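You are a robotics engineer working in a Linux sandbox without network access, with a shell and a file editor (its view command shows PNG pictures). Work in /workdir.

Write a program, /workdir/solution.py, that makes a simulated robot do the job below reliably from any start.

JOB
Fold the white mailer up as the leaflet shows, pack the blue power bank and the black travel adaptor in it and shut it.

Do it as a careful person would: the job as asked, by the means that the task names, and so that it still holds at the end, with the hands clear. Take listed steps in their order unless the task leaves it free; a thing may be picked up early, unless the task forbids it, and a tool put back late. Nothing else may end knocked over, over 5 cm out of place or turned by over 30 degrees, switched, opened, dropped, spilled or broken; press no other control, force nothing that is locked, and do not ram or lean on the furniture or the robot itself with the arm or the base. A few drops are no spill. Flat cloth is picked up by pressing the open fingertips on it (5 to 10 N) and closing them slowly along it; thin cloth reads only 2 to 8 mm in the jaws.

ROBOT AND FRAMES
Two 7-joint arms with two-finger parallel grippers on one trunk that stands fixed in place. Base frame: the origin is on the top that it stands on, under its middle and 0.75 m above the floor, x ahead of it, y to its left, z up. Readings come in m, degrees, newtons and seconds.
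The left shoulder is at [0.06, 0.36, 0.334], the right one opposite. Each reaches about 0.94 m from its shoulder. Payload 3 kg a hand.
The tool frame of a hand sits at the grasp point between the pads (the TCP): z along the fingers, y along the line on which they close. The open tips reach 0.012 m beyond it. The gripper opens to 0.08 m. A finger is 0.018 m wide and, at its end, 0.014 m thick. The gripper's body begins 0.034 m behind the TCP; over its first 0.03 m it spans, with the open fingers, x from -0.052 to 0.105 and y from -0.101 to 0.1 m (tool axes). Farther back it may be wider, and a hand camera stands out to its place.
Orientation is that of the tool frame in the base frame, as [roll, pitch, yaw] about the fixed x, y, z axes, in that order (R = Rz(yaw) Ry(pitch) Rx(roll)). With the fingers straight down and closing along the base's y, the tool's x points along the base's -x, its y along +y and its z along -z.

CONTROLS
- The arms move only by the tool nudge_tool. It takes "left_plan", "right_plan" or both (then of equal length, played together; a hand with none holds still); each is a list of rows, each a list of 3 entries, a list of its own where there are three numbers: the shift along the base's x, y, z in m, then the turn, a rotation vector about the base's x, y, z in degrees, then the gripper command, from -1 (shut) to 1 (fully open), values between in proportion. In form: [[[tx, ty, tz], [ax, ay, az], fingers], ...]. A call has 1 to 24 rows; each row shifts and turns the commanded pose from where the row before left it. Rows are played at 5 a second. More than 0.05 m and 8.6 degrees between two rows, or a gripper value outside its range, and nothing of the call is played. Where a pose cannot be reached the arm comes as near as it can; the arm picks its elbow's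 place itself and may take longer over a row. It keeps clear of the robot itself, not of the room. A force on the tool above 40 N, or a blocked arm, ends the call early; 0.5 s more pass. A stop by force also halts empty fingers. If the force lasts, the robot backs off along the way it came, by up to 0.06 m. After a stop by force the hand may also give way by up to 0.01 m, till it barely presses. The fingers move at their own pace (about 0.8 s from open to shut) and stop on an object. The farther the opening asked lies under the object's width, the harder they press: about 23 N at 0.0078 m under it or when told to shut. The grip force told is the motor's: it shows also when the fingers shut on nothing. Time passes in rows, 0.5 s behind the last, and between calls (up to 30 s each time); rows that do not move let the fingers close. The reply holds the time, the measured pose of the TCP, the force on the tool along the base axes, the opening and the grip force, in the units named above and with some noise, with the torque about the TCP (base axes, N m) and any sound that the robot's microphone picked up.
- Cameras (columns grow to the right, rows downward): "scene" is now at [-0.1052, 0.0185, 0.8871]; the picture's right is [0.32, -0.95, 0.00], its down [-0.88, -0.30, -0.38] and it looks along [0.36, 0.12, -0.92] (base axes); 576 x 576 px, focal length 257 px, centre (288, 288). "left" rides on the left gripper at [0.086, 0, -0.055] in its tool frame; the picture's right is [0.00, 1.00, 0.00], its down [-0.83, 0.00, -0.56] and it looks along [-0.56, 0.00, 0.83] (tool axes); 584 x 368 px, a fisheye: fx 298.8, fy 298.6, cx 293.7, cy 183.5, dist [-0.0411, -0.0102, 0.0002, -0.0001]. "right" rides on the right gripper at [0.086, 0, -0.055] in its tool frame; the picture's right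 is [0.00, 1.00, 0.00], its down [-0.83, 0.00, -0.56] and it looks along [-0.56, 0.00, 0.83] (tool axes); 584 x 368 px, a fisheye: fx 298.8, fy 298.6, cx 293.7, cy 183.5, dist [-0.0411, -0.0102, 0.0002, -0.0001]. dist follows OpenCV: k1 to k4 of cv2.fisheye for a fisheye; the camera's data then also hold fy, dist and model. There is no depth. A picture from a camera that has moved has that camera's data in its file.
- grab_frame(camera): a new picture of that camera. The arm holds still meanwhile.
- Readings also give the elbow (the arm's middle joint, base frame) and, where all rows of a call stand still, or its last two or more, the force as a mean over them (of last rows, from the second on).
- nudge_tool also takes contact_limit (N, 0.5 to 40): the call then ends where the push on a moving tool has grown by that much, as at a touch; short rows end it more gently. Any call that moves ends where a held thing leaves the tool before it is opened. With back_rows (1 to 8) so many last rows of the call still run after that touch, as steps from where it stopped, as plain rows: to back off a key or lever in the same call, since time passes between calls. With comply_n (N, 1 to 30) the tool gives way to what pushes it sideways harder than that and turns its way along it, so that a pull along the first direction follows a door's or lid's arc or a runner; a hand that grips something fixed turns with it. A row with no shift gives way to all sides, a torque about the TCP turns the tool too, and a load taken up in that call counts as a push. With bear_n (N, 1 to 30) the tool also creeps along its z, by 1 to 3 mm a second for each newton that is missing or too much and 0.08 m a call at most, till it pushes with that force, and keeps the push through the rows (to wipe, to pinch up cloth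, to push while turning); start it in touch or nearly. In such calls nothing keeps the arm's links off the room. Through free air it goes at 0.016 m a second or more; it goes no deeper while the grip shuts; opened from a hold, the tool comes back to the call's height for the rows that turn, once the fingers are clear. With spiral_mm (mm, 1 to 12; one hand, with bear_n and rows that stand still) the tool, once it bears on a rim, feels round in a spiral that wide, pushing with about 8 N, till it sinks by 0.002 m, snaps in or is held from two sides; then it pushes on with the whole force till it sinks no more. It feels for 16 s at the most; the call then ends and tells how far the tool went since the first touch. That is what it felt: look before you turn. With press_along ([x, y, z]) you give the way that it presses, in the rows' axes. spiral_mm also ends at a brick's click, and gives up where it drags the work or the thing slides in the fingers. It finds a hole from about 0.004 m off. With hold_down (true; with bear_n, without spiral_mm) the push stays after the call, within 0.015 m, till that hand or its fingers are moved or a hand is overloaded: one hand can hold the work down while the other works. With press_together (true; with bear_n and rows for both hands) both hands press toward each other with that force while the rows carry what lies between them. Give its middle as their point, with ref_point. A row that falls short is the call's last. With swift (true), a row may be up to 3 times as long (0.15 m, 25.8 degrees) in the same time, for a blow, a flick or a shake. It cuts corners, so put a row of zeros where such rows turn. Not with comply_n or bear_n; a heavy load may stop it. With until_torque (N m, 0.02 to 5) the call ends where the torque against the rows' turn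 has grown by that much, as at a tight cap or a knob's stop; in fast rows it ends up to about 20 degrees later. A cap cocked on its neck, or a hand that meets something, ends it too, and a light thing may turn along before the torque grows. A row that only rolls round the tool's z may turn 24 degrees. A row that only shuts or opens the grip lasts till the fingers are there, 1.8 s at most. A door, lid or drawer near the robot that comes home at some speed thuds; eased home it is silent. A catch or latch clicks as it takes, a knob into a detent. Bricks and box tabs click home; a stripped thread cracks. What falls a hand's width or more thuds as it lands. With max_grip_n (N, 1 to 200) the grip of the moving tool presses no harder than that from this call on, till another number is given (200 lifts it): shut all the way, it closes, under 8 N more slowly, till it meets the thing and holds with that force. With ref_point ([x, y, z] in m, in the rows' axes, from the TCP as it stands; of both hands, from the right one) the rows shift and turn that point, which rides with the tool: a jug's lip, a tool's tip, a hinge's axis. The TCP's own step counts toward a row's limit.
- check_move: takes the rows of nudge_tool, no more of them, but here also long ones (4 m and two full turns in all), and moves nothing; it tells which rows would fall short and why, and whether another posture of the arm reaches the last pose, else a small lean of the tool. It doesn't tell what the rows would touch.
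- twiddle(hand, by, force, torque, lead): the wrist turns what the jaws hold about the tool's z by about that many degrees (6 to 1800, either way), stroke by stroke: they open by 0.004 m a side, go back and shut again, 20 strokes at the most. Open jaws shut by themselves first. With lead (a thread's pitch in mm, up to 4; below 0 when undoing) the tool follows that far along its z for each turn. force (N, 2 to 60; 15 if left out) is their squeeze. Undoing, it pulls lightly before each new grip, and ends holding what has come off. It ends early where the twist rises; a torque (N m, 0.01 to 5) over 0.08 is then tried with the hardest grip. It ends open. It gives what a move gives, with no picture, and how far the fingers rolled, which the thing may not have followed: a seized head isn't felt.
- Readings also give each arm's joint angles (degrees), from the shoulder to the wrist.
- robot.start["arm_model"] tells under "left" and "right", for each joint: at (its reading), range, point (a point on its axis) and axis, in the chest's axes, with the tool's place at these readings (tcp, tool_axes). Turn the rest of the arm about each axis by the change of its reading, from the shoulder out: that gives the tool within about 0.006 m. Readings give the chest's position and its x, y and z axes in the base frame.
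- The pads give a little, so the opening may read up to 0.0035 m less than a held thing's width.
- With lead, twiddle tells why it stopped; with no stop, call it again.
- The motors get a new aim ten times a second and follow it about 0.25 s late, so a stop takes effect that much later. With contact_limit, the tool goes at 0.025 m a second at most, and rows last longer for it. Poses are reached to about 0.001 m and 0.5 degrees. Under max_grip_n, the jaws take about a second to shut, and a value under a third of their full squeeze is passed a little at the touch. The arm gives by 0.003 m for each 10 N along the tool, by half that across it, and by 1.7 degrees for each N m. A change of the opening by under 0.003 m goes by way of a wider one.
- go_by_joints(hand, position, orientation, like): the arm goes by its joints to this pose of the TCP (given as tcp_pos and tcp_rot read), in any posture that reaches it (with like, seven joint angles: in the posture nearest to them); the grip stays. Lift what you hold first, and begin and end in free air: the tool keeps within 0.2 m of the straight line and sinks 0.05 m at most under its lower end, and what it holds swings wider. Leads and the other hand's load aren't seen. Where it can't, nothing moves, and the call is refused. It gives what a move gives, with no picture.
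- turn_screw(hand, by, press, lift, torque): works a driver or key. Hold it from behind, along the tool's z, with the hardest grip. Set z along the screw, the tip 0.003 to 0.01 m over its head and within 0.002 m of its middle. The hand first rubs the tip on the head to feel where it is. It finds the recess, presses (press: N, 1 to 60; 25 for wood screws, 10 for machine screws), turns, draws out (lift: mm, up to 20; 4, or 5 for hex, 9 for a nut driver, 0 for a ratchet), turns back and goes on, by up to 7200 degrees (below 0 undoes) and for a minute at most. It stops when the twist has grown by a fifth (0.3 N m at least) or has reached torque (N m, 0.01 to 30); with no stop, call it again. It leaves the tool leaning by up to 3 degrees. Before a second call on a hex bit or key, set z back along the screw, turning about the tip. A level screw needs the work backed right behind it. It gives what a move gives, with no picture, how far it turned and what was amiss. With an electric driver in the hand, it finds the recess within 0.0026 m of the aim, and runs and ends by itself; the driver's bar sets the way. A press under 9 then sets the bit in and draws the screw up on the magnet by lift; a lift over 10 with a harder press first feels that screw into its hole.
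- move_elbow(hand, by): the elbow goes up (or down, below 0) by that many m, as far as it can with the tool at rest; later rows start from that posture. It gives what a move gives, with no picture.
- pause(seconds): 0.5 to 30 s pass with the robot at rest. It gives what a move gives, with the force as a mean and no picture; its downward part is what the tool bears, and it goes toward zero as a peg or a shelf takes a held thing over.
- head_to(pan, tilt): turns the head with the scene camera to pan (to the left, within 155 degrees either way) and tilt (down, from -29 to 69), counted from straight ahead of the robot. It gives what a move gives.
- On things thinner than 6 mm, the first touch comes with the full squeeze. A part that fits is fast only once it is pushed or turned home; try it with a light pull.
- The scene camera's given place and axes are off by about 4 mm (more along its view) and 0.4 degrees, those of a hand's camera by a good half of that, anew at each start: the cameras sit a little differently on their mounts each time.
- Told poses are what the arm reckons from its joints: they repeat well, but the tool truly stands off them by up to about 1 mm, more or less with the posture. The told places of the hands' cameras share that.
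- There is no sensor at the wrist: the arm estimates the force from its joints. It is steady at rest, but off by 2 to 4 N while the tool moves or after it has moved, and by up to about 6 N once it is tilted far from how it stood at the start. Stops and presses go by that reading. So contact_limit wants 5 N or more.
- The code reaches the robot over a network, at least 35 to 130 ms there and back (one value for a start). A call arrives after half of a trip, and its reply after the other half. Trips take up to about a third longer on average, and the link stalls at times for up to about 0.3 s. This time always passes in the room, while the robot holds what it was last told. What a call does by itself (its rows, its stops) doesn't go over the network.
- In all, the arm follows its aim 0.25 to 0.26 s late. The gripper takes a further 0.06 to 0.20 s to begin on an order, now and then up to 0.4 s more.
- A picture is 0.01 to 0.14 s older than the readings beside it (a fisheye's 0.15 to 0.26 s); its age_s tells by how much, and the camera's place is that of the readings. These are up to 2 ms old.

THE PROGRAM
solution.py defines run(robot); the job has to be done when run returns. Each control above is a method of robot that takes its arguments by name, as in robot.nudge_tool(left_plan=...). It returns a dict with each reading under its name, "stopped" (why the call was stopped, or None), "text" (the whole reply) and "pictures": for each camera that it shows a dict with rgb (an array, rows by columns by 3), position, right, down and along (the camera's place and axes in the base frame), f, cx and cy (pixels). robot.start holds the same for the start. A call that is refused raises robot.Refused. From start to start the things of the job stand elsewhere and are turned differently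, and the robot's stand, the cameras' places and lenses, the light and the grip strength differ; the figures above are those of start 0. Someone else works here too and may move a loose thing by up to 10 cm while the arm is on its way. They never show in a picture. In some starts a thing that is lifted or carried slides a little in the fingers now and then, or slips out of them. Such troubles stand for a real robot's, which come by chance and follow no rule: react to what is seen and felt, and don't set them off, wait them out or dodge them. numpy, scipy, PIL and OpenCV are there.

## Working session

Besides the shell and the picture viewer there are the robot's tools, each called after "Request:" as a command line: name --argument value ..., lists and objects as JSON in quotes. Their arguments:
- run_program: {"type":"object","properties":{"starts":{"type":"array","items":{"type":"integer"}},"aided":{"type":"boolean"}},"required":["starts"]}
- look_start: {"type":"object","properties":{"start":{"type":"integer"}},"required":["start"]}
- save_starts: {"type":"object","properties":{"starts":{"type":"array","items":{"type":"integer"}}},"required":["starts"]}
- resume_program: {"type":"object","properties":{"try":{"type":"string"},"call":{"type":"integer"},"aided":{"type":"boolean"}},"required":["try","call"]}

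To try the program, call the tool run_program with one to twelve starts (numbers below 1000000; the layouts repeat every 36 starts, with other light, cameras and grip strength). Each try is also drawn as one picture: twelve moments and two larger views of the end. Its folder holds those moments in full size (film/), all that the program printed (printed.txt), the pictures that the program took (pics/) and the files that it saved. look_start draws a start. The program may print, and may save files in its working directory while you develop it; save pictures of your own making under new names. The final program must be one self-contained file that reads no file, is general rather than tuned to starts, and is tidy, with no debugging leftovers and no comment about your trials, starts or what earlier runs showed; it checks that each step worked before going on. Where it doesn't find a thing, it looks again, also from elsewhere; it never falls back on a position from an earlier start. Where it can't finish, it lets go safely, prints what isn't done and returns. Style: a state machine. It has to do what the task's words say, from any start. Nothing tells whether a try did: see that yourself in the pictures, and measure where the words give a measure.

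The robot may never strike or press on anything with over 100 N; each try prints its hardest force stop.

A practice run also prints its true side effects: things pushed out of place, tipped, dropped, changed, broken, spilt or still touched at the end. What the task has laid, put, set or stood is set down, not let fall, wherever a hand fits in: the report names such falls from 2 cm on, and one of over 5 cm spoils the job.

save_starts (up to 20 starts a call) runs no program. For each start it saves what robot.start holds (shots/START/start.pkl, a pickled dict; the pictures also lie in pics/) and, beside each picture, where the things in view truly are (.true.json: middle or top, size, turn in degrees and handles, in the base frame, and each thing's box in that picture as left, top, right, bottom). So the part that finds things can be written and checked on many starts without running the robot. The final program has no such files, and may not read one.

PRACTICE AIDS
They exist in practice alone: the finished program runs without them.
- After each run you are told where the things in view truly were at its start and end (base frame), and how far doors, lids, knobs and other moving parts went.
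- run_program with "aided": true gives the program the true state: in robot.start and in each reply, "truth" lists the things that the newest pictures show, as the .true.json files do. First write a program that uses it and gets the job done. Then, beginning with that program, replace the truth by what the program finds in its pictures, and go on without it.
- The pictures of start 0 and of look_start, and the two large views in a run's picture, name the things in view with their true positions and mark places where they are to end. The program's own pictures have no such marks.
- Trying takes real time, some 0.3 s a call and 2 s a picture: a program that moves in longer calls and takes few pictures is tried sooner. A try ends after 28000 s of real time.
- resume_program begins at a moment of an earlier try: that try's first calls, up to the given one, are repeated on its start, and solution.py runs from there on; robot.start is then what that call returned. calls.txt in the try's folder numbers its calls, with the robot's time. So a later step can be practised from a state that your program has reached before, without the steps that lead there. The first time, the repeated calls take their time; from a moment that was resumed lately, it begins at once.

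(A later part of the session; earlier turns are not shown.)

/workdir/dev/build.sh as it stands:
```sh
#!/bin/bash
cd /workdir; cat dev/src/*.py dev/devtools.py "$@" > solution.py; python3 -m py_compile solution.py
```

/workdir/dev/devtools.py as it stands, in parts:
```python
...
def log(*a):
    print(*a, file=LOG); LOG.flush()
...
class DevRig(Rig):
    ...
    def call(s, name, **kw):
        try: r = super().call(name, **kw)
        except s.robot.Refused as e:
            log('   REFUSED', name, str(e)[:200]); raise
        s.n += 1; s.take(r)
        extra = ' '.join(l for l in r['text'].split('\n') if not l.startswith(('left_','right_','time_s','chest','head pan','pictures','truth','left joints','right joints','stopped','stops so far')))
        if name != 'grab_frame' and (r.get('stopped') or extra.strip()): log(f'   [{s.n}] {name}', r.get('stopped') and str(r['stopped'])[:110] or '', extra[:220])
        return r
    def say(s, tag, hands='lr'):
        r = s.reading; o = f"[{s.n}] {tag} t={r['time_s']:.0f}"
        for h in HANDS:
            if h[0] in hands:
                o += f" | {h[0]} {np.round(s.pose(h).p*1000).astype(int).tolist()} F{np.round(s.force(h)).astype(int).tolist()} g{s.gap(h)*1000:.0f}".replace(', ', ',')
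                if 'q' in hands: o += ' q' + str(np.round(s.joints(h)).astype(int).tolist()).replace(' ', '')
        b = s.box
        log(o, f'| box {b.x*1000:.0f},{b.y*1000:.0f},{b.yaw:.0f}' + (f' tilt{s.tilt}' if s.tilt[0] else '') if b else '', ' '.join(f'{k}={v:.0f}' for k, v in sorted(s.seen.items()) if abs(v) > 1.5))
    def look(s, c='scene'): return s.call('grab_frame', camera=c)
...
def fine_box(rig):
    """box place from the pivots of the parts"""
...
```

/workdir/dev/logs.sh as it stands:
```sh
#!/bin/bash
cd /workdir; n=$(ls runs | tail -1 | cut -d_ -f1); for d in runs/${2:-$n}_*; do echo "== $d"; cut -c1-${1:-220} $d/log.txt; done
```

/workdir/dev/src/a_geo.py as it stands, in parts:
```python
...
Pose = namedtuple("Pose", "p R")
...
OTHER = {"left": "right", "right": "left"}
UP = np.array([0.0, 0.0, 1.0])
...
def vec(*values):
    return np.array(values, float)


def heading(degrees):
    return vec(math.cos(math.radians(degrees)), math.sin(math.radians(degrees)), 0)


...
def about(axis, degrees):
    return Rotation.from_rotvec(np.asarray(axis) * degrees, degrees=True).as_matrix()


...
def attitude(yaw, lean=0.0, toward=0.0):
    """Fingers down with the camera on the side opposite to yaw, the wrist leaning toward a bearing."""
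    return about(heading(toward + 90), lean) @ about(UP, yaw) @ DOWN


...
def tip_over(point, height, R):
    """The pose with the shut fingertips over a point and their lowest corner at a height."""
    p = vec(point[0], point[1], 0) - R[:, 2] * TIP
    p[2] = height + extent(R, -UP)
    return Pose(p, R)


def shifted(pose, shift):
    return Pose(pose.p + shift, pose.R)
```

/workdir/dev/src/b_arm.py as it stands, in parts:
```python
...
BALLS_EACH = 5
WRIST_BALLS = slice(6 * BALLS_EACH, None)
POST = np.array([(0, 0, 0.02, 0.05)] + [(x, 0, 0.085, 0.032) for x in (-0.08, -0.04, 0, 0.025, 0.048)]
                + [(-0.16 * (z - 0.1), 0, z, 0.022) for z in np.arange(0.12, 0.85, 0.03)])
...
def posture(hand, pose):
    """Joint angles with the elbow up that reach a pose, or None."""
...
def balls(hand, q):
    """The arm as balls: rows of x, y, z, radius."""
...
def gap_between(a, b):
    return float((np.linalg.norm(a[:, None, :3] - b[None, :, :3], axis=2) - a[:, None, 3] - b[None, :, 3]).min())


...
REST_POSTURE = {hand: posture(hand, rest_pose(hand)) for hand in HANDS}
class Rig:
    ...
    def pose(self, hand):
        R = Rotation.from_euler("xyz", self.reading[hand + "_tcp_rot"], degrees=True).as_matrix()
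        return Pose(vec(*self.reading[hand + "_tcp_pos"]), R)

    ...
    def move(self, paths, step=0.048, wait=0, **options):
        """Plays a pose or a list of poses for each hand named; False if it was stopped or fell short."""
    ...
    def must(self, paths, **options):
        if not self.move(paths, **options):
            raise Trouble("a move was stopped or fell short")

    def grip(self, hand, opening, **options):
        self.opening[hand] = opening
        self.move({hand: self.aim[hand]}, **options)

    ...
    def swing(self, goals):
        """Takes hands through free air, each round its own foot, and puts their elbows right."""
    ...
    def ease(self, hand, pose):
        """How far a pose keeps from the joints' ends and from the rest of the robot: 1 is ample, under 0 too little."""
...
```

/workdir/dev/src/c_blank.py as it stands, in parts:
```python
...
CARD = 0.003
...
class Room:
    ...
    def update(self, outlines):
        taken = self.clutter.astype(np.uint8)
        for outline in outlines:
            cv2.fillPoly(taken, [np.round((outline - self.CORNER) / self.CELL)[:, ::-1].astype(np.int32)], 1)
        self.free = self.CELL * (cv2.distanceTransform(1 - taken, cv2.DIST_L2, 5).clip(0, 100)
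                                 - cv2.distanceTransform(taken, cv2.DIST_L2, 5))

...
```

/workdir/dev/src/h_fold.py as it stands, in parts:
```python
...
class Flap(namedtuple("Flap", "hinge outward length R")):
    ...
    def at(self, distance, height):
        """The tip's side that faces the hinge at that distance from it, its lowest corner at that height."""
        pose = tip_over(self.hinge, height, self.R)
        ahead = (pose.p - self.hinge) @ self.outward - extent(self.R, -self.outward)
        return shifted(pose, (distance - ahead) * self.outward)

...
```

```bash
cd /workdir; cat dev/src/f_items.py dev/src/g_slide.py dev/x1.py dev/x3.py dev/cam.py; tail -8 runs/031_start9/calls.txt; cat runs/031_start9/log.txt | cut -c1-200; ls runs/031_start9 runs/031_start9/film
```

```text
# ---------------------------------------------------------------------------- handling the two items

Item = namedtuple("Item", "name width length height")
BANK = Item("blue power bank", 0.054, 0.1, 0.022)
ADAPTOR = Item("black travel adaptor", 0.05, 0.056, 0.026)
Grasp = namedtuple("Grasp", "hand R across")


def footprint(item, place):
    return place.spread(np.array([(-1, -1), (1, -1), (1, 1), (-1, 1)]) * (item.width / 2, item.length / 2))


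class Handler:
    """Picks the items up and sets them down."""

    def __init__(self, rig, eyes):
        self.rig, self.eyes = rig, eyes

    def choose_grasp(self, item, place):
        options = []
        for hand in HANDS:
            radius = np.linalg.norm(place.at() - FOOT[hand])
            for turn in (90, 270) if item.length > 0.06 else (0, 90, 180, 270):
                across = item.width if turn % 180 else item.length
                for skew in (0, -15, 15):
                    for lean in (0, 14, 28, 40):
                        yaw = place.yaw + turn + skew
                        if radius < 0.75:
                            options.append((lean + 1.5 * abs(skew) + 25 * (radius > 0.45) + 100 * across,
                                            Grasp(hand, attitude(yaw, lean, yaw), across)))
        for _, grasp in sorted(options, key=lambda option: option[0]):
            pose = tip_over(place.at(), 0.004, grasp.R)
            if all(self.rig.ease(grasp.hand, shifted(pose, rise * UP)) > 0.3 for rise in (0, 0.08)):
                return grasp
        return None

    def draw_out(self, item, place):
        """Drags an item that no grasp reaches away from the nearer arm's foot, by a fingertip on its top."""
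        hand = min(HANDS, key=lambda name: np.linalg.norm(place.at() - FOOT[name]))
        outward = bearing(place.at() - FOOT[hand])
        way = 0.07 * heading(outward * 0.4)
        for hand in (hand, OTHER[hand]):
            for lean in (25, 35, 45):
                for toward in (outward, outward * 0.7, outward * 0.4, 0):
                    start = tip_over(place.at(), item.height, attitude(toward, lean, toward))
                    if all(self.rig.ease(hand, shifted(start, shift)) > 0.3 for shift in (0, way, 0.08 * UP)):
                        self.rig.reach(hand, start, opening=0)
                        self.rig.by(hand, -0.0025 * UP, step=0.002)
                        self.rig.by(hand, way, step=0.005)
                        self.rig.by(hand, 0.08 * UP)
                        return
        raise Trouble("the %s is out of reach" % item.name)

    def pick(self, item, depth):
        """Grips an item with the fingertips that far below its top and lifts it; gives the grasp and its place."""
        rig = self.rig
        for _ in range(6):
            rig.rest(*HANDS)
            place = self.eyes.item(item)
            grasp = self.choose_grasp(item, place)
            if grasp is None:
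                self.draw_out(item, place)
                continue
            hand = grasp.hand
            rig.opening[hand] = OPEN
            rig.swing({hand: tip_over(place.at(), item.height + 0.06, grasp.R)})
            seen = self.eyes.item_near(item, place, hand)
            if seen is None or np.linalg.norm(seen.at() - place.at()) > 0.02 or abs(seen.yaw - place.yaw) > 12:
                continue
            R = about(UP, seen.yaw - place.yaw) @ grasp.R
            rig.move({hand: tip_over(seen.at(), item.height + 0.01, R)})
            if rig.move({hand: tip_over(seen.at(), item.height - depth, R)}, step=0.005, contact_limit=8):
                rig.grip(hand, 0)
                if self.holds(grasp) and rig.by(hand, 0.045 * UP, step=0.015) and self.holds(grasp):
                    return grasp._replace(R=R), seen
                rig.move({hand: tip_over(seen.at(), item.height - depth, R)}, step=0.01, contact_limit=8)
                rig.grip(hand, OPEN)
            rig.by(hand, 0.06 * UP)
        raise Trouble("the %s could not be picked up" % item.name)

    def holds(self, grasp):
        return abs(self.rig.gap(grasp.hand) - grasp.across + 0.001) < 0.006

    def parking_pose(self, grasp, height):
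        """The nearest free spot at the side of the table that the hand reaches with ease."""
        room, hand = self.eyes.room, grasp.hand
        spots = Room.cells()[::2, ::2].reshape(-1, 2)
        radius = np.linalg.norm(spots - FOOT[hand][:2], axis=1)
        margin = np.minimum(room.distance(spots) - 0.02, room.inside(spots))
        cost = (np.abs(radius - 0.38) + 4 * np.maximum(0.09 - margin, 0)
                + 2 * np.maximum(0.52 - spots[:, 1] * SIDE[hand], 0))
        cost[(margin < 0.055) | (radius < 0.32) | (spots[:, 0] < 0.1)] = math.inf
        for i in np.argsort(cost)[:30]:
            pose = tip_over(spots[i], height, attitude(0))
            lean = math.degrees(math.acos(min(1, -grasp.R[2, 2])))
            yaw = bearing(pose.p - FOOT[hand])
            pose = tip_over(spots[i], height, attitude(yaw, lean, yaw))
            if cost[i] < math.inf and self.rig.ease(hand, pose) > 0.3:
                return pose
        raise Trouble("there is no room to put an item aside")

    def put_aside(self, item, blank):
        rig = self.rig
        grasp, _ = self.pick(item, item.height - 0.004)
        others = [footprint(other, self.eyes.places[other]) for other in (BANK, ADAPTOR) if other != item]
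        self.eyes.room.update(others + [blank.spread(OUTLINE)])
        pose = self.parking_pose(grasp, 0.004)
        rig.swing({grasp.hand: shifted(pose, 0.045 * UP)})
        if self.holds(grasp):
            rig.move({grasp.hand: shifted(pose, 0.012 * UP)}, step=0.015)
            rig.move({grasp.hand: shifted(pose, -0.001 * UP)}, step=0.003, contact_limit=7)
        rig.grip(grasp.hand, OPEN)
        rig.by(grasp.hand, 0.07 * UP)


# ---------------------------------------------------------------------------- sliding the mailer

class Slider:
    """Shifts and turns the mailer on the table with a shut hand."""

    def __init__(self, rig, eyes):
        self.rig, self.eyes = rig, eyes

    def push(self, hand, path, way_in):
        rig = self.rig
        ends = (path[0], path[len(path) // 2], path[-1])
        turn = wrap(bearing(path[-1] - path[-2]) - bearing(path[2] - path[1])) if len(path) > 3 else 0

        def poses(yaw, points, height):
            return [tip_over(point, height, attitude(yaw + turn * share))
                    for point, share in zip(points, np.linspace(0, 1, len(points)))]

        def comfort(yaw):
            return min(rig.ease(hand, pose) for pose in poses(yaw, ends, 0)) - abs(wrap(yaw)) / 1000

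        yaw = max((way_in + quarter for quarter in (0, 90, 180, 270)), key=comfort)
        rig.rest(OTHER[hand])
        rig.reach(hand, poses(yaw, ends, 0.0008)[0], opening=0, slow=0.006)
        rig.move({hand: poses(yaw, path, 0.0008)}, step=0.009)
        away = path[-2] - path[-1]
        rig.move({hand: [shifted(rig.aim[hand], np.r_[0.004 * away / np.linalg.norm(away), rise])
                         for rise in (0.003, 0.07)]})

    def drag_pose(self, spots, shift):
        """The first of the spots that a hand, on a corner of its fingertip, can take along the shift."""
        best = (-math.inf, None, None)
        for rank, spot in enumerate(spots):
            for hand in sorted(HANDS, key=lambda name: (spot[1] + shift[1] / 2) * SIDE[name]):
                outward = bearing(spot + shift / 2 - FOOT[hand])
                for toward in (outward / 2, 0, outward):
                    pose = tip_over(spot, CARD, attitude(toward + 30 * SIDE[hand], 22, toward))
                    ease = min(self.rig.ease(hand, shifted(pose, move)) for move in (0, shift))
                    best = max(best, (min(ease, 0.5) - 0.01 * rank, hand, pose), key=lambda option: option[0])
                    if ease >= 0.5:
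                        return hand, pose
        if best[0] < 0:
            raise Trouble("no hand reaches the mailer")
        return best[1:]

    def drag(self, spots, shift):
        rig = self.rig
        shift = vec(shift[0], shift[1], 0)
        shift *= min(1.25, 0.16 / np.linalg.norm(shift))
        hand, pose = self.drag_pose(spots, shift)
        rig.rest(OTHER[hand])
        rig.reach(hand, pose, opening=0)
        if rig.by(hand, -0.003 * UP, step=0.002):
            rig.by(hand, shift, step=0.004)
        rig.by(hand, 0.07 * UP)

    def slide_flat(self, goal):
        room = self.eyes.room
        for _ in range(30):
            self.rig.rest(*HANDS)
            place = self.eyes.blank()
            if abs(place.x - goal.x) < 0.008 and abs(place.y - goal.y) < 0.015 and abs(wrap(place.yaw - goal.yaw)) < 3.4:
                return place
            room.update([footprint(item, self.eyes.places[item]) for item in (BANK, ADAPTOR)])
            hand, path, way_in = plan_slide(place, goal, room)
            if hand:
                self.push(hand, path, way_in)
                continue
            offsets = np.array([(X, Y) for X in np.arange(-0.2, 0.21, 0.025) for Y in np.arange(-0.105, 0.29, 0.025)])
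            offsets = offsets[[cv2.pointPolygonTest(OUTLINE.astype(np.float32), (X, Y), True) > 0.02 for X, Y in offsets]]
            spots = place.spread(offsets)
            arm = spots - place.spread(MIDDLE)
            aside = np.abs(arm[:, 0] * path[1] - arm[:, 1] * path[0]) / np.linalg.norm(path)
            usable = np.all([(room.inside(points) > 0.02) & (points[:, 0] > 0.125) for points in (spots, spots + path)], 0)
            order = np.argsort(3 * aside + np.linalg.norm(arm, axis=1) + 10 * ~usable)[:12]
            self.drag([np.r_[spot, 0] for spot in spots[order]], path)
        raise Trouble("the blank did not come to its place")
def experiment(robot):
    rig = DevRig(robot); eyes = TruthEyes(rig)
    rig.rest(*HANDS); eyes.survey()
    handler = Handler(rig, eyes); slider = Slider(rig, eyes)
    for it in (BANK, ADAPTOR):
        for _ in range(3):
            p = eyes.places[it]; log(it.name, p)
            if abs(p.y) > 0.38: break
            handler.put_aside(it, rig.box); rig.say('aside'); rig.rest(*HANDS); eyes.item(it)
    P = slider.push; D = slider.drag
    def push(h, path, w): log('  push', h, path[1], path[-1]); P(h, path, w)
    def drag(s, d): log('  drag', d); D(s, d)
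    slider.push = push; slider.drag = drag
    slider.slide_flat(Place(0.06, 0, -90)); rig.say('DONE')
def experiment(robot):
    rig = DevRig(robot)
    rig.opening.update(left=0.08, right=0)
    # left camera looks level along -y at the right hand
    rig.swing({'left': Pose(vec(0.42, 0.12, 0.22), attitude(-90, 56, -90 + 180) @ np.eye(3))} if False else {'left': Pose(vec(0.40, 0.15, 0.20), attitude(90, 0, 0))})
    for name, yaw, lean in (('a', 0, 0), ('b', 90, 0), ('c', 180, 0)):
        rig.swing({'right': Pose(vec(0.40, -0.12, 0.20), attitude(yaw))})
        if name == 'a':
            R = about(vec(1, 0, 0), -50) @ attitude(-90)
            log(R, rig.ease('left', Pose(vec(0.40, 0.05, 0.15), R)))
            rig.swing({'left': Pose(vec(0.46, 0.06, 0.17), R)})
        rig.look('left'); rig.say(name); log(rig.pose('right'))
    rig.grip('right', 0.08); rig.swing({'right': Pose(vec(0.40, -0.12, 0.20), attitude(90))}); rig.look('left'); log(rig.pose('right'))
import numpy as np, json, cv2
def loadpic(path):
    c=json.load(open(path[:-4]+'.json')); c['rgb']=cv2.imread(path)[:,:,::-1].copy(); return c
def project(c,P):
    d=np.asarray(P,float)-np.array(c['position']); x=d@np.array(c['right']); y=d@np.array(c['down']); z=d@np.array(c['along'])
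    if c.get('model')=='fisheye' or 'dist' in c:
        r=np.hypot(x,y)+1e-12; th=np.arctan2(r,z); k=c['dist']; t=th*(1+k[0]*th**2+k[1]*th**4+k[2]*th**6+k[3]*th**8)
        return np.stack([c['f']*t*x/r+c['cx'],c['fy']*t*y/r+c['cy']],-1)
    z=np.where(z>1e-3,z,1e-3); return np.stack([c['f']*x/z+c['cx'],c['f']*y/z+c['cy']],-1)
def ortho(c,ctr,yaw,X,Y,res,z=0.003):
    xs=np.arange(X[0],X[1],res); ys=np.arange(Y[1],Y[0],-res); gx,gy=np.meshgrid(xs,ys); cs,sn=np.cos(np.radians(yaw)),np.sin(np.radians(yaw))
    P=np.stack([ctr[0]+cs*gx-sn*gy,ctr[1]+sn*gx+cs*gy,gx*0+z],-1); uv=project(c,P).astype('f4')
    return cv2.remap(c['rgb'],uv[...,0],uv[...,1],cv2.INTER_CUBIC)
84 157.5 s nudge_tool
85 158.7 s nudge_tool
86 159.8 s nudge_tool
87 165.4 s pause
88 168.0 s nudge_tool
89 169.7 s nudge_tool
90 173.2 s nudge_tool
91 173.3 s grab_frame
Place(x=np.float64(0.06028079785992224), y=np.float64(0.0008940681492077295), yaw=-91.122450832563)
[2] over t=93 | l [182,66,85] F[1,1,-1] g40 q[65,-2,2,170,0,11,-5] | r [398,-47,83] F[3,0,0] g0 q[44,14,-2,145,1,21,-47] | box 61,1,-91 
[4] pushed t=96 | r [391,-47,12] F[2,0,0] g0 | box 58,2,-91 
[5] hold t=98 | l [182,65,15] F[-3,2,22] g40 | box 58,2,-91 
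[6] lift t=100 | r [373,-47,58] F[7,-4,0] g0 | box 57,3,-92 T=42
[7] rest t=102 | r [394,-47,22] F[0,0,0] g0 | box 57,3,-92 T=16
[8] 100 t=106 | r [317,-45,68] F[4,1,3] g0 | box 57,3,-92 T=97
[9] 110 t=107 | r [308,-45,66] F[4,-2,2] g0 | box 57,3,-92 T=107
[10] 120 t=108 | r [299,-45,62] F[2,0,5] g0 | box 57,3,-92 T=118
[11] 130 t=109 | r [291,-44,56] F[2,0,4] g0 | box 57,3,-92 T=128
[12] 140 t=110 | r [285,-44,50] F[2,0,4] g0 | box 57,3,-92 T=138
[13] 150 t=111 | r [279,-44,43] F[1,0,4] g0 | box 57,3,-92 T=148
[14] 160 t=112 | r [275,-44,34] F[1,0,4] g0 | box 57,3,-92 T=158
[15] held t=118 | r [275,-44,34] F[1,0,4] g0 | box 57,3,-92 T=158
[16] back t=121 | r [349,-46,63] F[1,-1,0] g0 | box 57,3,-92 T=93
[19] look t=125 | box 57,3,-92 T=93
Place(x=np.float64(0.0563277675489256), y=np.float64(0.002995731719523607), yaw=-91.78367963904432)
[27] dragged t=139 | box 124,-1,-91 T=93
Place(x=np.float64(0.12377149329903836), y=np.float64(-0.0008734267515626694), yaw=-90.9376839859907)
[28] over t=141 | l [333,163,83] F[1,1,0] g0 q[41,1,-5,167,-2,12,37] | r [326,-172,82] F[2,-1,0] g0 q[34,0,1,169,0,12,36] | box 124,-1,-91 T=93
[30] squeeze t=145 | l [333,153,12] F[1,5,4] g0 | r [327,-164,12] F[4,-6,6] g0 | box 124,-1,-91 T=93
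[31] lift t=147 | l [333,138,56] F[-1,7,2] g0 | r [326,-148,55] F[-1,-8,3] g0 | box 123,0,-91 T=93 lw=42 rw=42
[32] rest t=149 | l [333,164,47] F[1,0,-1] g0 | r [326,-174,46] F[0,0,-1] g0 | box 122,0,-91 T=93 lw=16 rw=16
[33] turned t=153 | l [333,153,21] F[1,2,1] g0 q[30,18,1,162,-25,0,-35] | r [326,-164,20] F[1,0,1] g0 q[28,17,-1,162,-38,0,-24] | box 122,0,-91 T=93 lw=16 rw=16
[34] 120 t=156 | l [331,62,58] F[-1,4,1] g0 q[29,14,15,154,-17,13,-31] | r [327,-72,57] F[2,-2,1] g0 q[22,14,20,155,-23,13,-25] | box 122,-3,-91 T=93 lw=118 rw=122
[35] 130 t=158 | l [331,57,51] F[0,2,2] g0 | r [328,-67,50] F[1,-1,1] g0 | box 122,-3,-91 T=93 lw=128 rw=132
[36] 140 t=159 | l [331,53,43] F[1,1,2] g0 | r [328,-63,42] F[2,-1,2] g0 | box 122,-3,-91 T=93 lw=140 rw=142
[37] 150 t=160 | l [332,51,36] F[1,0,2] g0 | r [328,-62,34] F[1,0,1] g0 | box 122,-3,-91 T=93 lw=149 rw=152
[38] held t=165 | l [332,51,36] F[1,0,2] g0 | r [328,-62,34] F[1,0,2] g0 | box 122,-3,-91 T=93 lw=149 rw=152
[39] back t=168 | l [332,108,59] F[0,1,1] g0 | r [326,-119,58] F[2,0,0] g0 | box 122,-3,-91 T=93 lw=87 rw=89
[42] look t=173 | box 122,-3,-91 T=93 lw=87 rw=89
runs/031_start9:
calls.txt
film
film.png
log.txt
pics
printed.txt
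solution.py

runs/031_start9/film:
00_89s.png
01_89s.png
02_96s.png
03_102s.png
04_108s.png
05_125s.png
06_125s.png
07_139s.png
08_147s.png
09_156s.png
10_173s.png
11_173s.png
```

View /workdir/start0/pics/000_scene.png

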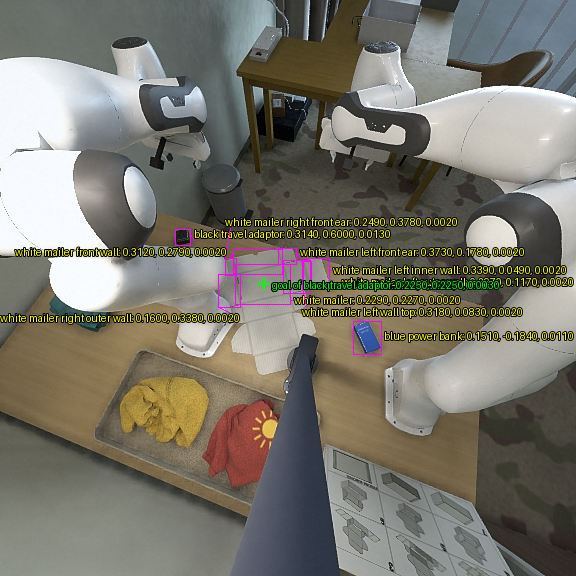

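View /workdir/runs/031_start9/film.png

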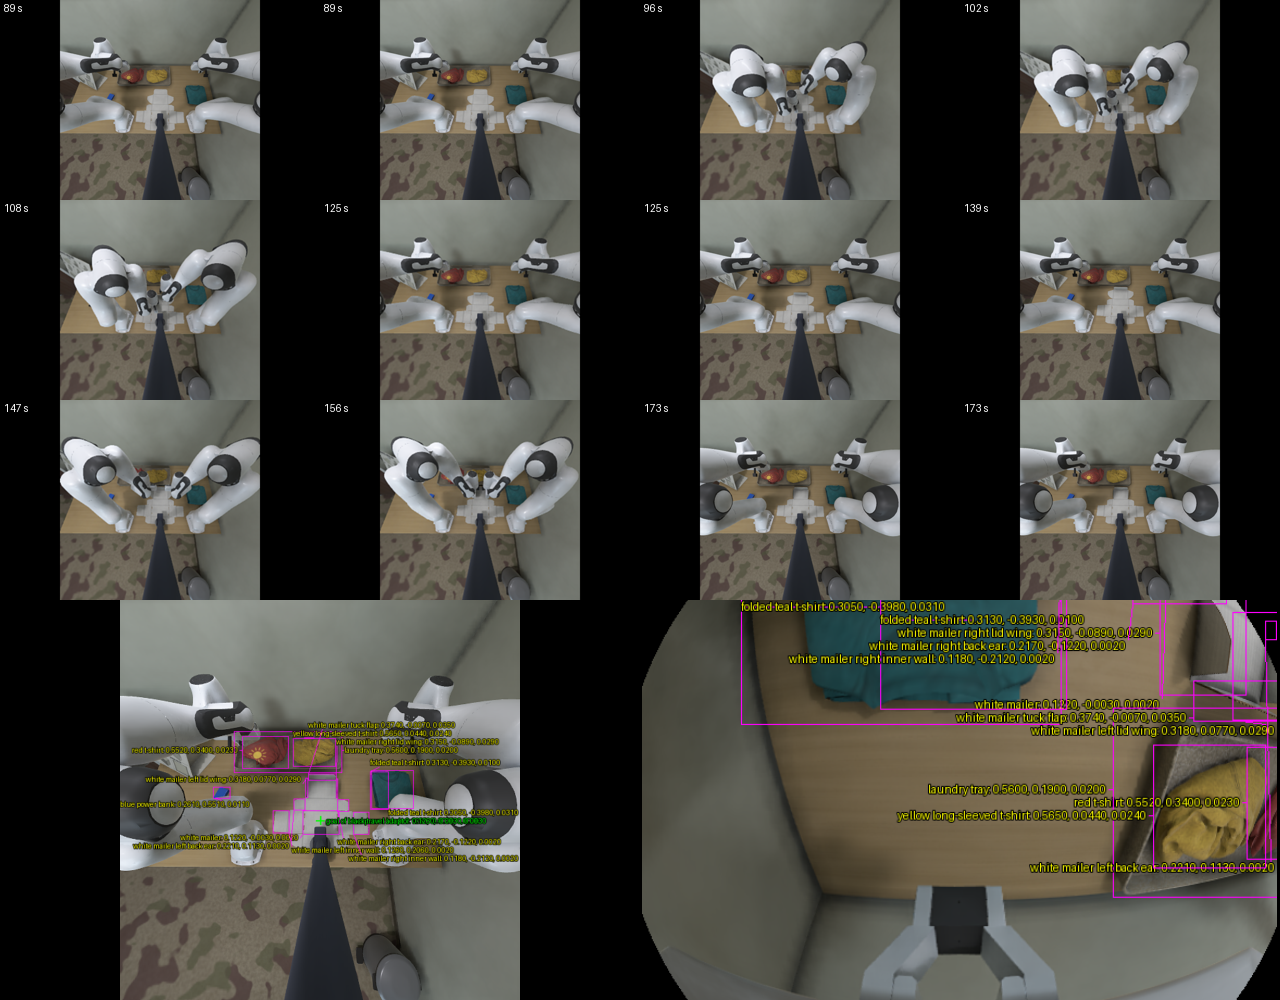

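```bash
cd /workdir; ls tmp pics | head -80; python3 -c "
import json
d=json.load(open('shots/9/pics/'+[f for f in __import__('os').listdir('shots/9/pics') if f.endswith('scene.true.json')][0]))
print(json.dumps(d)[:9000])"
```

```text
pics:

tmp:
a.png
b.png
log.txt
m.png
m0.png
m12.png
m18.png
m24.png
m30.png
m6.png
t.py
{"time_s": 0.0, "things": [{"name": "white mailer", "centre": [0.078, 0.155, 0.002], "size": [0.186, 0.123, 0.003], "yaw": -91.0, "tilt": 0, "foot_top_z": [0.0, 0.003], "box": [247, 298, 308, 351]}, {"name": "blue power bank", "centre": [0.261, 0.551, 0.011], "size": [0.054, 0.1, 0.022], "yaw": 72.0, "tilt": 0, "foot_top_z": [0.0, 0.022], "box": [207, 231, 225, 243]}, {"name": "white mailer inside", "top": [0.082, 0.155, 0.003], "size": [0.142, 0.096], "yaw": -91.0}, {"name": "black travel adaptor", "centre": [0.256, -0.165, 0.013], "size": [0.05, 0.056, 0.026], "yaw": 87.0, "tilt": 0, "foot_top_z": [0.0, 0.026], "box": [368, 307, 388, 327]}, {"name": "yellow long-sleeved t-shirt", "centre": [0.565, 0.044, 0.024], "corners": [[0.476, 0.135, 0.012], [0.518, -0.072, 0.018], [0.66, -0.046, 0.011], [0.631, 0.159, 0.022]], "top_z": 0.061, "own_corners": [[0.627, 0.084, 0.009], [0.631, 0.043, 0.006], [0.601, -0.035, 0.008], [0.488, 0.052, 0.006]], "lies_open": 0.18, "neck": [0.589, -0.039, 0.006], "box": [322, 209, 386, 252]}, {"name": "red t-shirt", "centre": [0.552, 0.34, 0.023], "corners": [[0.44, 0.339, 0.01], [0.531, 0.213, 0.013], [0.676, 0.249, 0.021], [0.57, 0.474, 0.016]], "top_z": 0.053, "own_corners": [[0.636, 0.308, 0.007], [0.553, 0.295, 0.026], [0.521, 0.387, 0.006], [0.629, 0.224, 0.006]], "lies_open": 0.25, "neck": [0.461, 0.346, 0.008], "box": [259, 190, 325, 230]}, {"name": "laundry tray", "centre": [0.56, 0.19, 0.02], "size": [0.62, 0.275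, 0.04], "yaw": -90.0, "tilt": 0, "foot_top_z": [0.0, 0.04], "box": [243, 172, 400, 273]}, {"name": "white mailer tuck flap", "centre": [0.365, 0.149, 0.002], "handles": [[0.39, 0.148, 0.002]], "moves": "turns", "axis": [-0.02, -1.0, 0.0], "pivot": [0.332, 0.149, 0.002], "now": -0.0, "shut_open": [90.0, 0.0], "box": [290, 249, 330, 276]}, {"name": "mailer leaflet", "centre": [0.591, 0.748, 0.133], "size": [0.42, 0.193, 0.265], "yaw": -91.0, "tilt": 0, "foot_top_z": [0.0, 0.265], "box": [185, 155, 262, 205]}, {"name": "white mailer left lid wing", "centre": [0.275, 0.26, 0.002], "handles": [[0.287, 0.288, 0.002]], "moves": "turns", "axis": [1.0, -0.02, 0.0], "pivot": [0.272, 0.233, 0.002], "now": 0.0, "shut_open": [90.0, 0.0], "box": [267, 259, 288, 283]}, {"name": "white mailer right lid wing", "centre": [0.27, 0.041, 0.002], "handles": [[0.281, 0.012, 0.002]], "moves": "turns", "axis": [-1.0, 0.02, 0.0], "pivot": [0.268, 0.069, 0.002], "now": 0.0, "shut_open": [90.0, 0.0], "box": [314, 278, 338, 303]}, {"name": "white mailer lid", "centre": [0.272, 0.151, 0.002], "moves": "turns", "axis": [-0.02, -1.0, 0.0], "pivot": [0.212, 0.152, 0.002], "now": -0.0, "shut_open": [90.0, 0.0], "box": [275, 260, 326, 302]}, {"name": "white mailer left back ear", "centre": [0.177, 0.271, 0.002], "handles": [[0.173, 0.292, 0.002]], "moves": "turns", "axis": [1.0, -0.02, 0.0], "pivot": [0.178, 0.243, 0.002], "now": 0.0, "shut_open": [90.0, 0.0], "box": [252, 281, 273, 298]}, {"name": "white mailer left inner wall", "centre": [0.082, 0.364, 0.002], "handles": [[0.083, 0.392, 0.002]], "moves": "turns", "axis": [1.0, -0.02, 0.0], "pivot": [0.081, 0.328, 0.002], "now": 0.0, "shut_open": [90.0, 0.0], "box": [234, 286, 245, 294]}, {"name": "white mailer right back ear", "centre": [0.171, 0.035,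 0.002], "handles": [[0.167, 0.014, 0.002]], "moves": "turns", "axis": [-1.0, 0.02, 0.0], "pivot": [0.174, 0.063, 0.002], "now": 0.0, "shut_open": [90.0, 0.0], "box": [308, 304, 327, 325]}]}
```

```bash
cd /workdir; cat > dev/x4.py <<'EOF'
def crank(box, beta, lam, s, d, X):
    """point of the lid: s along it from the L hinge, d off it"""
    b, l = math.radians(beta), math.radians(lam)
    Y = 0.0615 + 0.0725 * math.cos(b) + s * math.cos(l) - d * math.sin(l)
    z = 0.0015 + 0.0725 * math.sin(b) + s * math.sin(l) + d * math.cos(l)
    return box.at(X, Y, z)
def experiment(robot):
    rig = DevRig(robot); rig.look()
    box = fine_box(rig); log(box)
    hold = tip_over(box.at(-0.06, 0.01), CARD, attitude(box.yaw + 90, 8, -90))
    R0 = attitude(box.yaw + 90)
    s, d = 0.062, 0.030
    def pin(beta, lam): return Pose(crank(box, beta, lam, s, d, 0.082), about(heading(box.yaw), lam) @ R0)
    rig.opening.update(left=0.0, right=0.03)
    log(rig.ease('left', hold), rig.ease('right', pin(0, 0)), rig.ease('right', pin(90, 0)))
    rig.swing({'left': shifted(hold, 0.08 * UP), 'right': shifted(pin(0, 0), 0.08 * UP)}); rig.say('over', 'lrq')
    rig.must({'left': shifted(hold, 0.004 * UP), 'right': pin(0, 0)}, step=0.02)
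    rig.must({'left': shifted(hold, -0.007 * UP)}, step=0.002); rig.say('hold')
    rig.grip('right', 0); rig.say('pinch'); log(rig.reading['right_grip_force'])
    last = 0
    for beta in (15, 30, 45, 60, 75, 90):
        ok = rig.move({'right': [pin(b, 0) for b in np.linspace(last, beta, 4)[1:]]}, wait=2); last = beta; rig.say('beta %d' % beta)
        if not ok: break
    rig.look('right'); rig.look()
    rig.call('pause', seconds=4); rig.say('held')
EOF
dev/build.sh dev/x4.py
```

```text
(no output)
```

Request:
resume_program --try "031_start9" --call 91 --aided true

```text
start 9: the program ran to its end; ended at 200 s after 16 calls; force stops 0; side effects: post box is still touched; post box right dust is still touched; picture: runs/032_start9/film.png
truly, at the start (base frame, m): white mailer middle [0.078, 0.155, 0.002], turned -91.0 degrees; blue power bank middle [0.261, 0.551, 0.011], turned 72.0 degrees; white mailer inside top [0.082, 0.155, 0.003], turned -91.0 degrees; black travel adaptor middle [0.256, -0.165, 0.013], turned 87.0 degrees; yellow long-sleeved t-shirt middle [0.565, 0.044, 0.024], its own corners (two of the hem, then the upper outer ends) [[0.627, 0.084, 0.009], [0.631, 0.043, 0.006], [0.601, -0.035, 0.008], [0.488, 0.052, 0.006]], the middle of its top edge [0.589, -0.039, 0.006], 18% lying open; red t-shirt middle [0.552, 0.34, 0.023], its own corners (two of the hem, then the upper outer ends) [[0.636, 0.308, 0.007], [0.553, 0.295, 0.026], [0.521, 0.387, 0.006], [0.629, 0.224, 0.006]], the middle of its top edge [0.461, 0.346, 0.008], 25% lying open; laundry tray middle [0.56, 0.19, 0.02], turned -90.0 degrees; white mailer tuck flap middle [0.365, 0.149, 0.002], turned to -0.0 degrees (shut 90.0, open 0.0); mailer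 leaflet middle [0.591, 0.748, 0.133], turned -91.0 degrees; white mailer left lid wing middle [0.275, 0.26, 0.002], turned to 0.0 degrees (shut 90.0, open 0.0); white mailer right lid wing middle [0.27, 0.041, 0.002], turned to 0.0 degrees (shut 90.0, open 0.0); white mailer lid middle [0.272, 0.151, 0.002], turned to -0.0 degrees (shut 90.0, open 0.0); white mailer left back ear middle [0.177, 0.271, 0.002], turned to 0.0 degrees (shut 90.0, open 0.0); white mailer left inner wall middle [0.082, 0.364, 0.002], turned to 0.0 degrees (shut 90.0, open 0.0); white mailer right back ear middle [0.171, 0.035, 0.002], turned to 0.0 degrees (shut 90.0, open 0.0)
truly, at the end (base frame, m): white mailer middle [0.12, -0.004, 0.002], turned -91.0 degrees; blue power bank middle [0.261, 0.551, 0.011], turned 72.0 degrees; white mailer inside top [0.124, -0.004, 0.003], turned -91.0 degrees; black travel adaptor middle [0.181, 0.719, 0.013], turned -18.0 degrees; white mailer right lid wing middle [0.244, -0.089, 0.103], turned to 90.6 degrees (shut 90.0, open 0.0); white mailer left outer wall middle [0.123, 0.126, 0.002], turned to 0.6 degrees (shut 90.0, open 0.0); white mailer left back ear middle [0.186, 0.112, 0.037], turned to 1.4 degrees (shut 90.0, open 0.0); white mailer back wall middle [0.184, -0.005, 0.038], turned to 86.5 degrees (shut 90.0, open 0.0); white mailer lid middle [0.246, -0.007, 0.076], turned to -85.3 degrees (shut 90.0, open 0.0); white mailer tuck flap middle [0.303, -0.008, 0.11], turned to 93.0 degrees (shut 90.0, open 0.0); white mailer right back ear middle [0.181, -0.123, 0.037], turned to 0.1 degrees (shut 90.0, open 0.0); white mailer left wall top middle [0.124, 0.166, 0.002], turned to 0.0 degrees (shut 90.0, open 0.0); white mailer left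 front ear middle [0.027, 0.116, 0.002], turned to 1.4 degrees (shut 90.0, open 0.0); white mailer front wall middle [0.023, -0.001, 0.002], turned to 0.0 degrees (shut 90.0, open 0.0); white mailer left lid wing middle [0.248, 0.077, 0.103], turned to 87.0 degrees (shut 90.0, open 0.0); white mailer left inner wall middle [0.125, 0.205, 0.003], turned to -0.0 degrees (shut 90.0, open 0.0)
truly, parts that move: white mailer tuck flap turns from 90 (shut) to 0 (open) degrees: -0 at the start, -0 to 158.4 on the way, 93 at the end; white mailer left lid wing turns from 90 (shut) to 0 (open) degrees: 0 at the start, 0 to 148.8 on the way, 87 at the end; white mailer right lid wing turns from 90 (shut) to 0 (open) degrees: 0 at the start, 0 to 151.5 on the way, 90.6 at the end; white mailer lid turns from 90 (shut) to 0 (open) degrees: -0 at the start, -85.3 to 0.1 on the way, -85.3 at the end; white mailer left back ear turns from 90 (shut) to 0 (open) degrees: 0 at the start, 0 to 1.4 on the way, 1.4 at the end; white mailer left inner wall turns from 90 (shut) to 0 (open) degrees: 0 at the start, 0 to 0 on the way, -0 at the end; white mailer right back ear turns from 90 (shut) to 0 (open) degrees: 0 at the start, 0 to 0.1 on the way, 0.1 at the end; white mailer back wall turns from 90 (shut) to 0 (open) degrees: -0 at the start, -0 to 86.5 on the way, 86.5 at the end
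```

```bash
cd /workdir; dev/logs.sh
```

```text
== runs/032_start9
Place(x=np.float64(0.12127155081927823), y=np.float64(-0.0028699147256211277), yaw=-90.93893788786319)
-0.6135727894251284 0.5839816085581445 0.2651239992674282
[4] over t=181 | l [132,55,98] F[0,1,1] g0 q[72,-4,5,166,-3,26,79] | r [316,-89,112] F[1,-1,0] g30 q[26,-1,21,161,2,20,46] | box 122,-3,-91 T=93 lw=87 rw=89
[6] hold t=184 | l [133,55,16] F[-1,7,17] g0 | r [316,-89,31] F[2,0,0] g30 | box 121,-3,-91 T=93 lw=87 rw=88
[7] pinch t=186 | l [133,55,16] F[0,6,17] g0 | r [316,-88,31] F[2,0,1] g3 | box 121,-3,-91 T=93 lw=87 rw=90
44.8
[8] beta 15 t=187 | l [133,55,16] F[-2,5,18] g0 | r [314,-89,50] F[0,-1,-6] g3 | box 121,-3,-91 tilt(1, 0.004) B=11 L=-10 T=93 lw=87 rw=89
[9] beta 30 t=189 | l [133,54,17] F[-2,4,20] g0 | r [308,-89,69] F[6,-2,-5] g3 | box 121,-4,-92 tilt(3, 0.006) B=22 L=-20 T=93 lfe=3 lo=3 lw=87 rw=87
[10] beta 45 t=190 | l [132,54,16] F[-3,2,18] g0 | r [297,-90,83] F[7,-4,-4] g3 | box 120,-4,-92 tilt(2, 0.004) B=39 L=-37 T=93 lo=2 lw=87 rw=89
[11] beta 60 t=192 | l [132,54,16] F[-3,3,16] g0 | r [282,-90,95] F[7,-4,-4] g3 | box 120,-4,-92 tilt(1, 0.003) B=56 L=-54 T=93 lw=87 rw=90
[12] beta 75 t=194 | l [132,54,15] F[-1,4,16] g0 | r [264,-89,102] F[7,-6,-2] g3 | box 120,-4,-91 B=71 L=-69 T=93 lw=87 rw=90
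[13] beta 90 t=195 | l [132,54,15] F[-1,4,17] g0 | r [245,-89,105] F[6,-7,2] g3 | box 120,-4,-91 B=86 L=-85 T=93 lw=87 rw=91
[16] held t=200 | l [132,54,15] F[-1,4,17] g0 | r [245,-88,105] F[5,-6,2] g3 | box 120,-4,-91 B=86 L=-85 T=93 lw=87 rw=91
```

```bash
cd /workdir; cat > dev/off.py <<'EOF'
import glob
src=''.join(open(f).read() for f in sorted(glob.glob('/workdir/dev/src/*.py')))
exec(src)
np.set_printoptions(precision=3, suppress=True, linewidth=200)
def rep(hand, pose, other=None):
    q=posture(hand,pose)
    if q is None: return 'none'
    oq=REST_POSTURE[OTHER[hand]] if other is None else posture(OTHER[hand],other)
    own=balls(hand,q)
    return 'q%s self%.0f post%.0f oth%.0f'%(str(np.round(q).astype(int).tolist()).replace(' ',''),1000*gap_between(own[WRIST_BALLS], own[:3*BALLS_EACH]),1000*gap_between(own,POST),1000*gap_between(own,balls(OTHER[hand],oq)) if oq is not None else -999)
EOF
cat > tmp/t.py <<'EOF'
exec(open('/workdir/dev/off.py').read())
print('back ears xc .15')
for lean in (0,10,20):
    print(lean, rep('right',tip_over((0.245,-0.168),0,attitude(0,lean,0))), '|', rep('right',tip_over((0.245,-0.16),0.008,attitude(90,lean,0))))
print('F pusher xc .29')
for y in (-0.05,-0.06,-0.07):
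  for h in ('right','left'):
    for yaw in (90,-90):
      print(h,y,yaw, rep(h,tip_over((0.137,y),0,attitude(yaw))))
print('side edge')
for y in (-0.2,-0.17,-0.15):
    print(y, rep('right',tip_over((0.285,y),0,attitude(0))))
EOF
python3 tmp/t.py
```

```text
back ears xc .15
0 none | q[47,14,0,174,0,-8,-43] self75 post135 oth379
10 q[16,16,23,171,2,3,37] self97 post154 oth386 | q[16,13,27,170,9,5,-56] self100 post145 oth388
20 q[19,15,22,165,25,18,17] self112 post165 oth388 | q[25,13,18,164,29,21,-75] self114 post158 oth379
F pusher xc .29
right -0.05 90 q[76,18,0,166,0,-4,-14] self121 post-14 oth250
right -0.05 -90 q[76,18,0,166,0,-4,-194] self121 post-14 oth234
left -0.05 90 q[79,23,0,150,0,7,-191] self214 post-14 oth138
left -0.05 -90 q[79,23,0,150,0,7,-11] self214 post-14 oth157
right -0.06 90 q[76,18,0,168,0,-5,-14] self112 post-4 oth260
right -0.06 -90 q[76,18,0,168,0,-5,-194] self112 post-4 oth244
left -0.06 90 q[80,24,0,148,0,8,-190] self220 post-10 oth129
left -0.06 -90 q[80,24,0,148,0,8,-10] self220 post-10 oth148
right -0.07 90 q[75,18,0,169,0,-7,-15] self102 post6 oth270
right -0.07 -90 q[75,18,0,169,0,-7,-195] self102 post6 oth254
left -0.07 90 q[80,25,0,146,0,9,-190] self227 post-11 oth119
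left -0.07 -90 q[80,25,0,146,0,9,-10] self227 post-11 oth139
side edge
-0.2 q[35,17,0,173,0,-10,35] self78 post196 oth402
-0.17 q[40,17,0,170,0,-7,40] self96 post172 oth384
-0.15 q[43,18,0,168,0,-6,43] self110 post158 oth373
```

```bash
cd /workdir; cat > dev/x3.py <<'EOF'
def experiment(robot):
    rig = DevRig(robot)
    rig.opening.update(left=0.08, right=0)
    R = attitude(-90, 50, 90)
    log(R, rig.ease('left', Pose(vec(0.50, 0.06, 0.17), R)))
    rig.swing({'left': Pose(vec(0.50, 0.06, 0.17), R)})
    for name, yaw in (('a', 0), ('b', 90), ('c', 180)):
        rig.swing({'right': Pose(vec(0.50, -0.10, 0.115), attitude(yaw))})
        rig.look('left'); rig.say(name); log(rig.pose('right'))
    rig.swing({'right': Pose(vec(0.50, -0.06, 0.24), attitude(90))})
    rig.look('left'); log(rig.pose('right'))
    rig.swing({'right': Pose(vec(0.50, -0.10, 0.115), attitude(90))})
    rig.grip('right', 0.08); rig.call('pause', seconds=0.5); rig.look('left'); log(rig.pose('right'))
EOF
dev/build.sh dev/x3.py
```

```text
(no output)
```

Request:
resume_program --try "031_start9" --call 91 --aided true

```text
start 9: the program ran to its end; ended at 194 s after 14 calls; force stops 0; side effects: none; picture: runs/033_start9/film.png
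truly, at the start (base frame, m): white mailer middle [0.078, 0.155, 0.002], turned -91.0 degrees; blue power bank middle [0.261, 0.551, 0.011], turned 72.0 degrees; white mailer inside top [0.082, 0.155, 0.003], turned -91.0 degrees; black travel adaptor middle [0.256, -0.165, 0.013], turned 87.0 degrees; yellow long-sleeved t-shirt middle [0.565, 0.044, 0.024], its own corners (two of the hem, then the upper outer ends) [[0.627, 0.084, 0.009], [0.631, 0.043, 0.006], [0.601, -0.035, 0.008], [0.488, 0.052, 0.006]], the middle of its top edge [0.589, -0.039, 0.006], 18% lying open; red t-shirt middle [0.552, 0.34, 0.023], its own corners (two of the hem, then the upper outer ends) [[0.636, 0.308, 0.007], [0.553, 0.295, 0.026], [0.521, 0.387, 0.006], [0.629, 0.224, 0.006]], the middle of its top edge [0.461, 0.346, 0.008], 25% lying open; laundry tray middle [0.56, 0.19, 0.02], turned -90.0 degrees; white mailer tuck flap middle [0.365, 0.149, 0.002], turned to -0.0 degrees (shut 90.0, open 0.0); mailer leaflet middle [0.591, 0.748, 0.133], turned -91.0 degrees; white mailer left lid wing middle [0.275, 0.26, 0.002], turned to 0.0 degrees (shut 90.0, open 0.0); white mailer right lid wing middle [0.27, 0.041, 0.002], turned to 0.0 degrees (shut 90.0, open 0.0); white mailer lid middle [0.272, 0.151, 0.002], turned to -0.0 degrees (shut 90.0, open 0.0); white mailer left back ear middle [0.177, 0.271, 0.002], turned to 0.0 degrees (shut 90.0, open 0.0); white mailer left inner wall middle [0.082, 0.364, 0.002], turned to 0.0 degrees (shut 90.0, open 0.0); white mailer right back ear middle [0.171, 0.035, 0.002], turned to 0.0 degrees (shut 90.0, open 0.0)
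truly, at the end (base frame, m): white mailer middle [0.122, -0.003, 0.002], turned -91.0 degrees; blue power bank middle [0.261, 0.551, 0.011], turned 72.0 degrees; white mailer inside top [0.126, -0.003, 0.003], turned -91.0 degrees; yellow long-sleeved t-shirt middle [0.565, 0.044, 0.024], its own corners (two of the hem, then the upper outer ends) [[0.627, 0.084, 0.009], [0.631, 0.043, 0.006], [0.601, -0.035, 0.008], [0.488, 0.052, 0.006]], the middle of its top edge [0.589, -0.039, 0.006], 18% lying open; white mailer tuck flap middle [0.374, -0.007, 0.035], turned to 93.0 degrees (shut 90.0, open 0.0); white mailer right lid wing middle [0.315, -0.089, 0.029], turned to 88.6 degrees (shut 90.0, open 0.0); laundry tray middle [0.56, 0.19, 0.02], turned -90.0 degrees; white mailer left lid wing middle [0.318, 0.077, 0.029], turned to 87.1 degrees (shut 90.0, open 0.0); white mailer lid middle [0.316, -0.006, 0.002], turned to 0.0 degrees (shut 90.0, open 0.0); white mailer right back ear middle [0.217, -0.122, 0.002], turned to 0.1 degrees (shut 90.0, open 0.0); white mailer back wall middle [0.22, -0.005, 0.002], turned to -0.0 degrees (shut 90.0, open 0.0); red t-shirt middle [0.552, 0.34, 0.023], its own corners (two of the hem, then the upper outer ends) [[0.636, 0.308, 0.007], [0.553, 0.295, 0.025], [0.521, 0.387, 0.006], [0.629, 0.224, 0.006]], the middle of its top edge [0.461, 0.346, 0.008], 25% lying open; white mailer left back ear middle [0.221, 0.113, 0.002], turned to 0.3 degrees (shut 90.0, open 0.0); folded teal t-shirt middle [0.313, -0.393, 0.01], turned -91.0 degrees; folded teal t-shirt middle [0.305, -0.398, 0.031], turned -89.0 degrees; white mailer right outer wall middle [0.12, -0.133, 0.002], turned to 0.0 degrees (shut 90.0, open 0.0)
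truly, parts that move: white mailer tuck flap turns from 90 (shut) to 0 (open) degrees: -0 at the start, -0 to 93 on the way, 93 at the end; white mailer left lid wing turns from 90 (shut) to 0 (open) degrees: 0 at the start, 0 to 87.1 on the way, 87.1 at the end; white mailer right lid wing turns from 90 (shut) to 0 (open) degrees: 0 at the start, 0 to 88.6 on the way, 88.6 at the end; white mailer lid turns from 90 (shut) to 0 (open) degrees: -0 at the start, -0 to -0 on the way, 0 at the end; white mailer left back ear turns from 90 (shut) to 0 (open) degrees: 0 at the start, 0 to 0.3 on the way, 0.3 at the end; white mailer left inner wall turns from 90 (shut) to 0 (open) degrees: 0 at the start, 0 to 0 on the way, -0 at the end; white mailer right back ear turns from 90 (shut) to 0 (open) degrees: 0 at the start, 0 to 0.1 on the way, 0.1 at the end; white mailer right inner wall turns from 90 (shut) to 0 (open) degrees: -0 at the start, -0 to -0 on the way, -0 at the end
```

```bash
cd /workdir; dev/logs.sh; ls runs/033_start9/pics
```

```text
== runs/033_start9
[[-0.      1.     -0.    ]
 [ 0.6428  0.     -0.766 ]
 [-0.766  -0.     -0.6428]] 0.4110842588653103
[3] a t=179 | l [500,60,171] F[0,2,-1] g80 | r [499,-100,116] F[1,0,1] g0 | box 122,-3,-91 T=93 lw=87 rw=89
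Pose(p=array([ 0.4988, -0.1   ,  0.1155]), R=array([[-1.    , -0.0035, -0.0035],
       [-0.0035,  1.    , -0.0035],
       [ 0.0035, -0.0035, -1.    ]]))
[6] b t=184 | l [500,60,171] F[0,1,-2] g80 | r [500,-101,116] F[1,0,0] g0 | box 122,-3,-91 T=93 lw=87 rw=89
Pose(p=array([ 0.5   , -0.1006,  0.1157]), R=array([[ 0.0035, -1.    ,  0.    ],
       [-1.    , -0.0035, -0.0035],
       [ 0.0035, -0.    , -1.    ]]))
[8] c t=187 | l [500,60,171] F[0,2,-2] g80 | r [501,-100,115] F[1,0,0] g0 | box 122,-3,-91 T=93 lw=87 rw=89
Pose(p=array([ 0.5006, -0.1004,  0.1152]), R=array([[ 1.    ,  0.0017,  0.    ],
       [ 0.0017, -1.    , -0.    ],
       [ 0.    ,  0.    , -1.    ]]))
Pose(p=array([ 0.5006, -0.0602,  0.2409]), R=array([[-0.0017, -1.    ,  0.0035],
       [-1.    ,  0.0017, -0.    ],
       [-0.    , -0.0035, -1.    ]]))
Pose(p=array([ 0.5002, -0.1006,  0.1159]), R=array([[ 0.    , -1.    ,  0.0035],
       [-1.    , -0.    ,  0.    ],
       [ 0.    , -0.0035, -1.    ]]))
119_scene.json
119_scene.png
122_left.json
122_left.png
126_left.json
126_left.png
128_left.json
128_left.png
130_left.json
130_left.png
135_left.json
135_left.png
```

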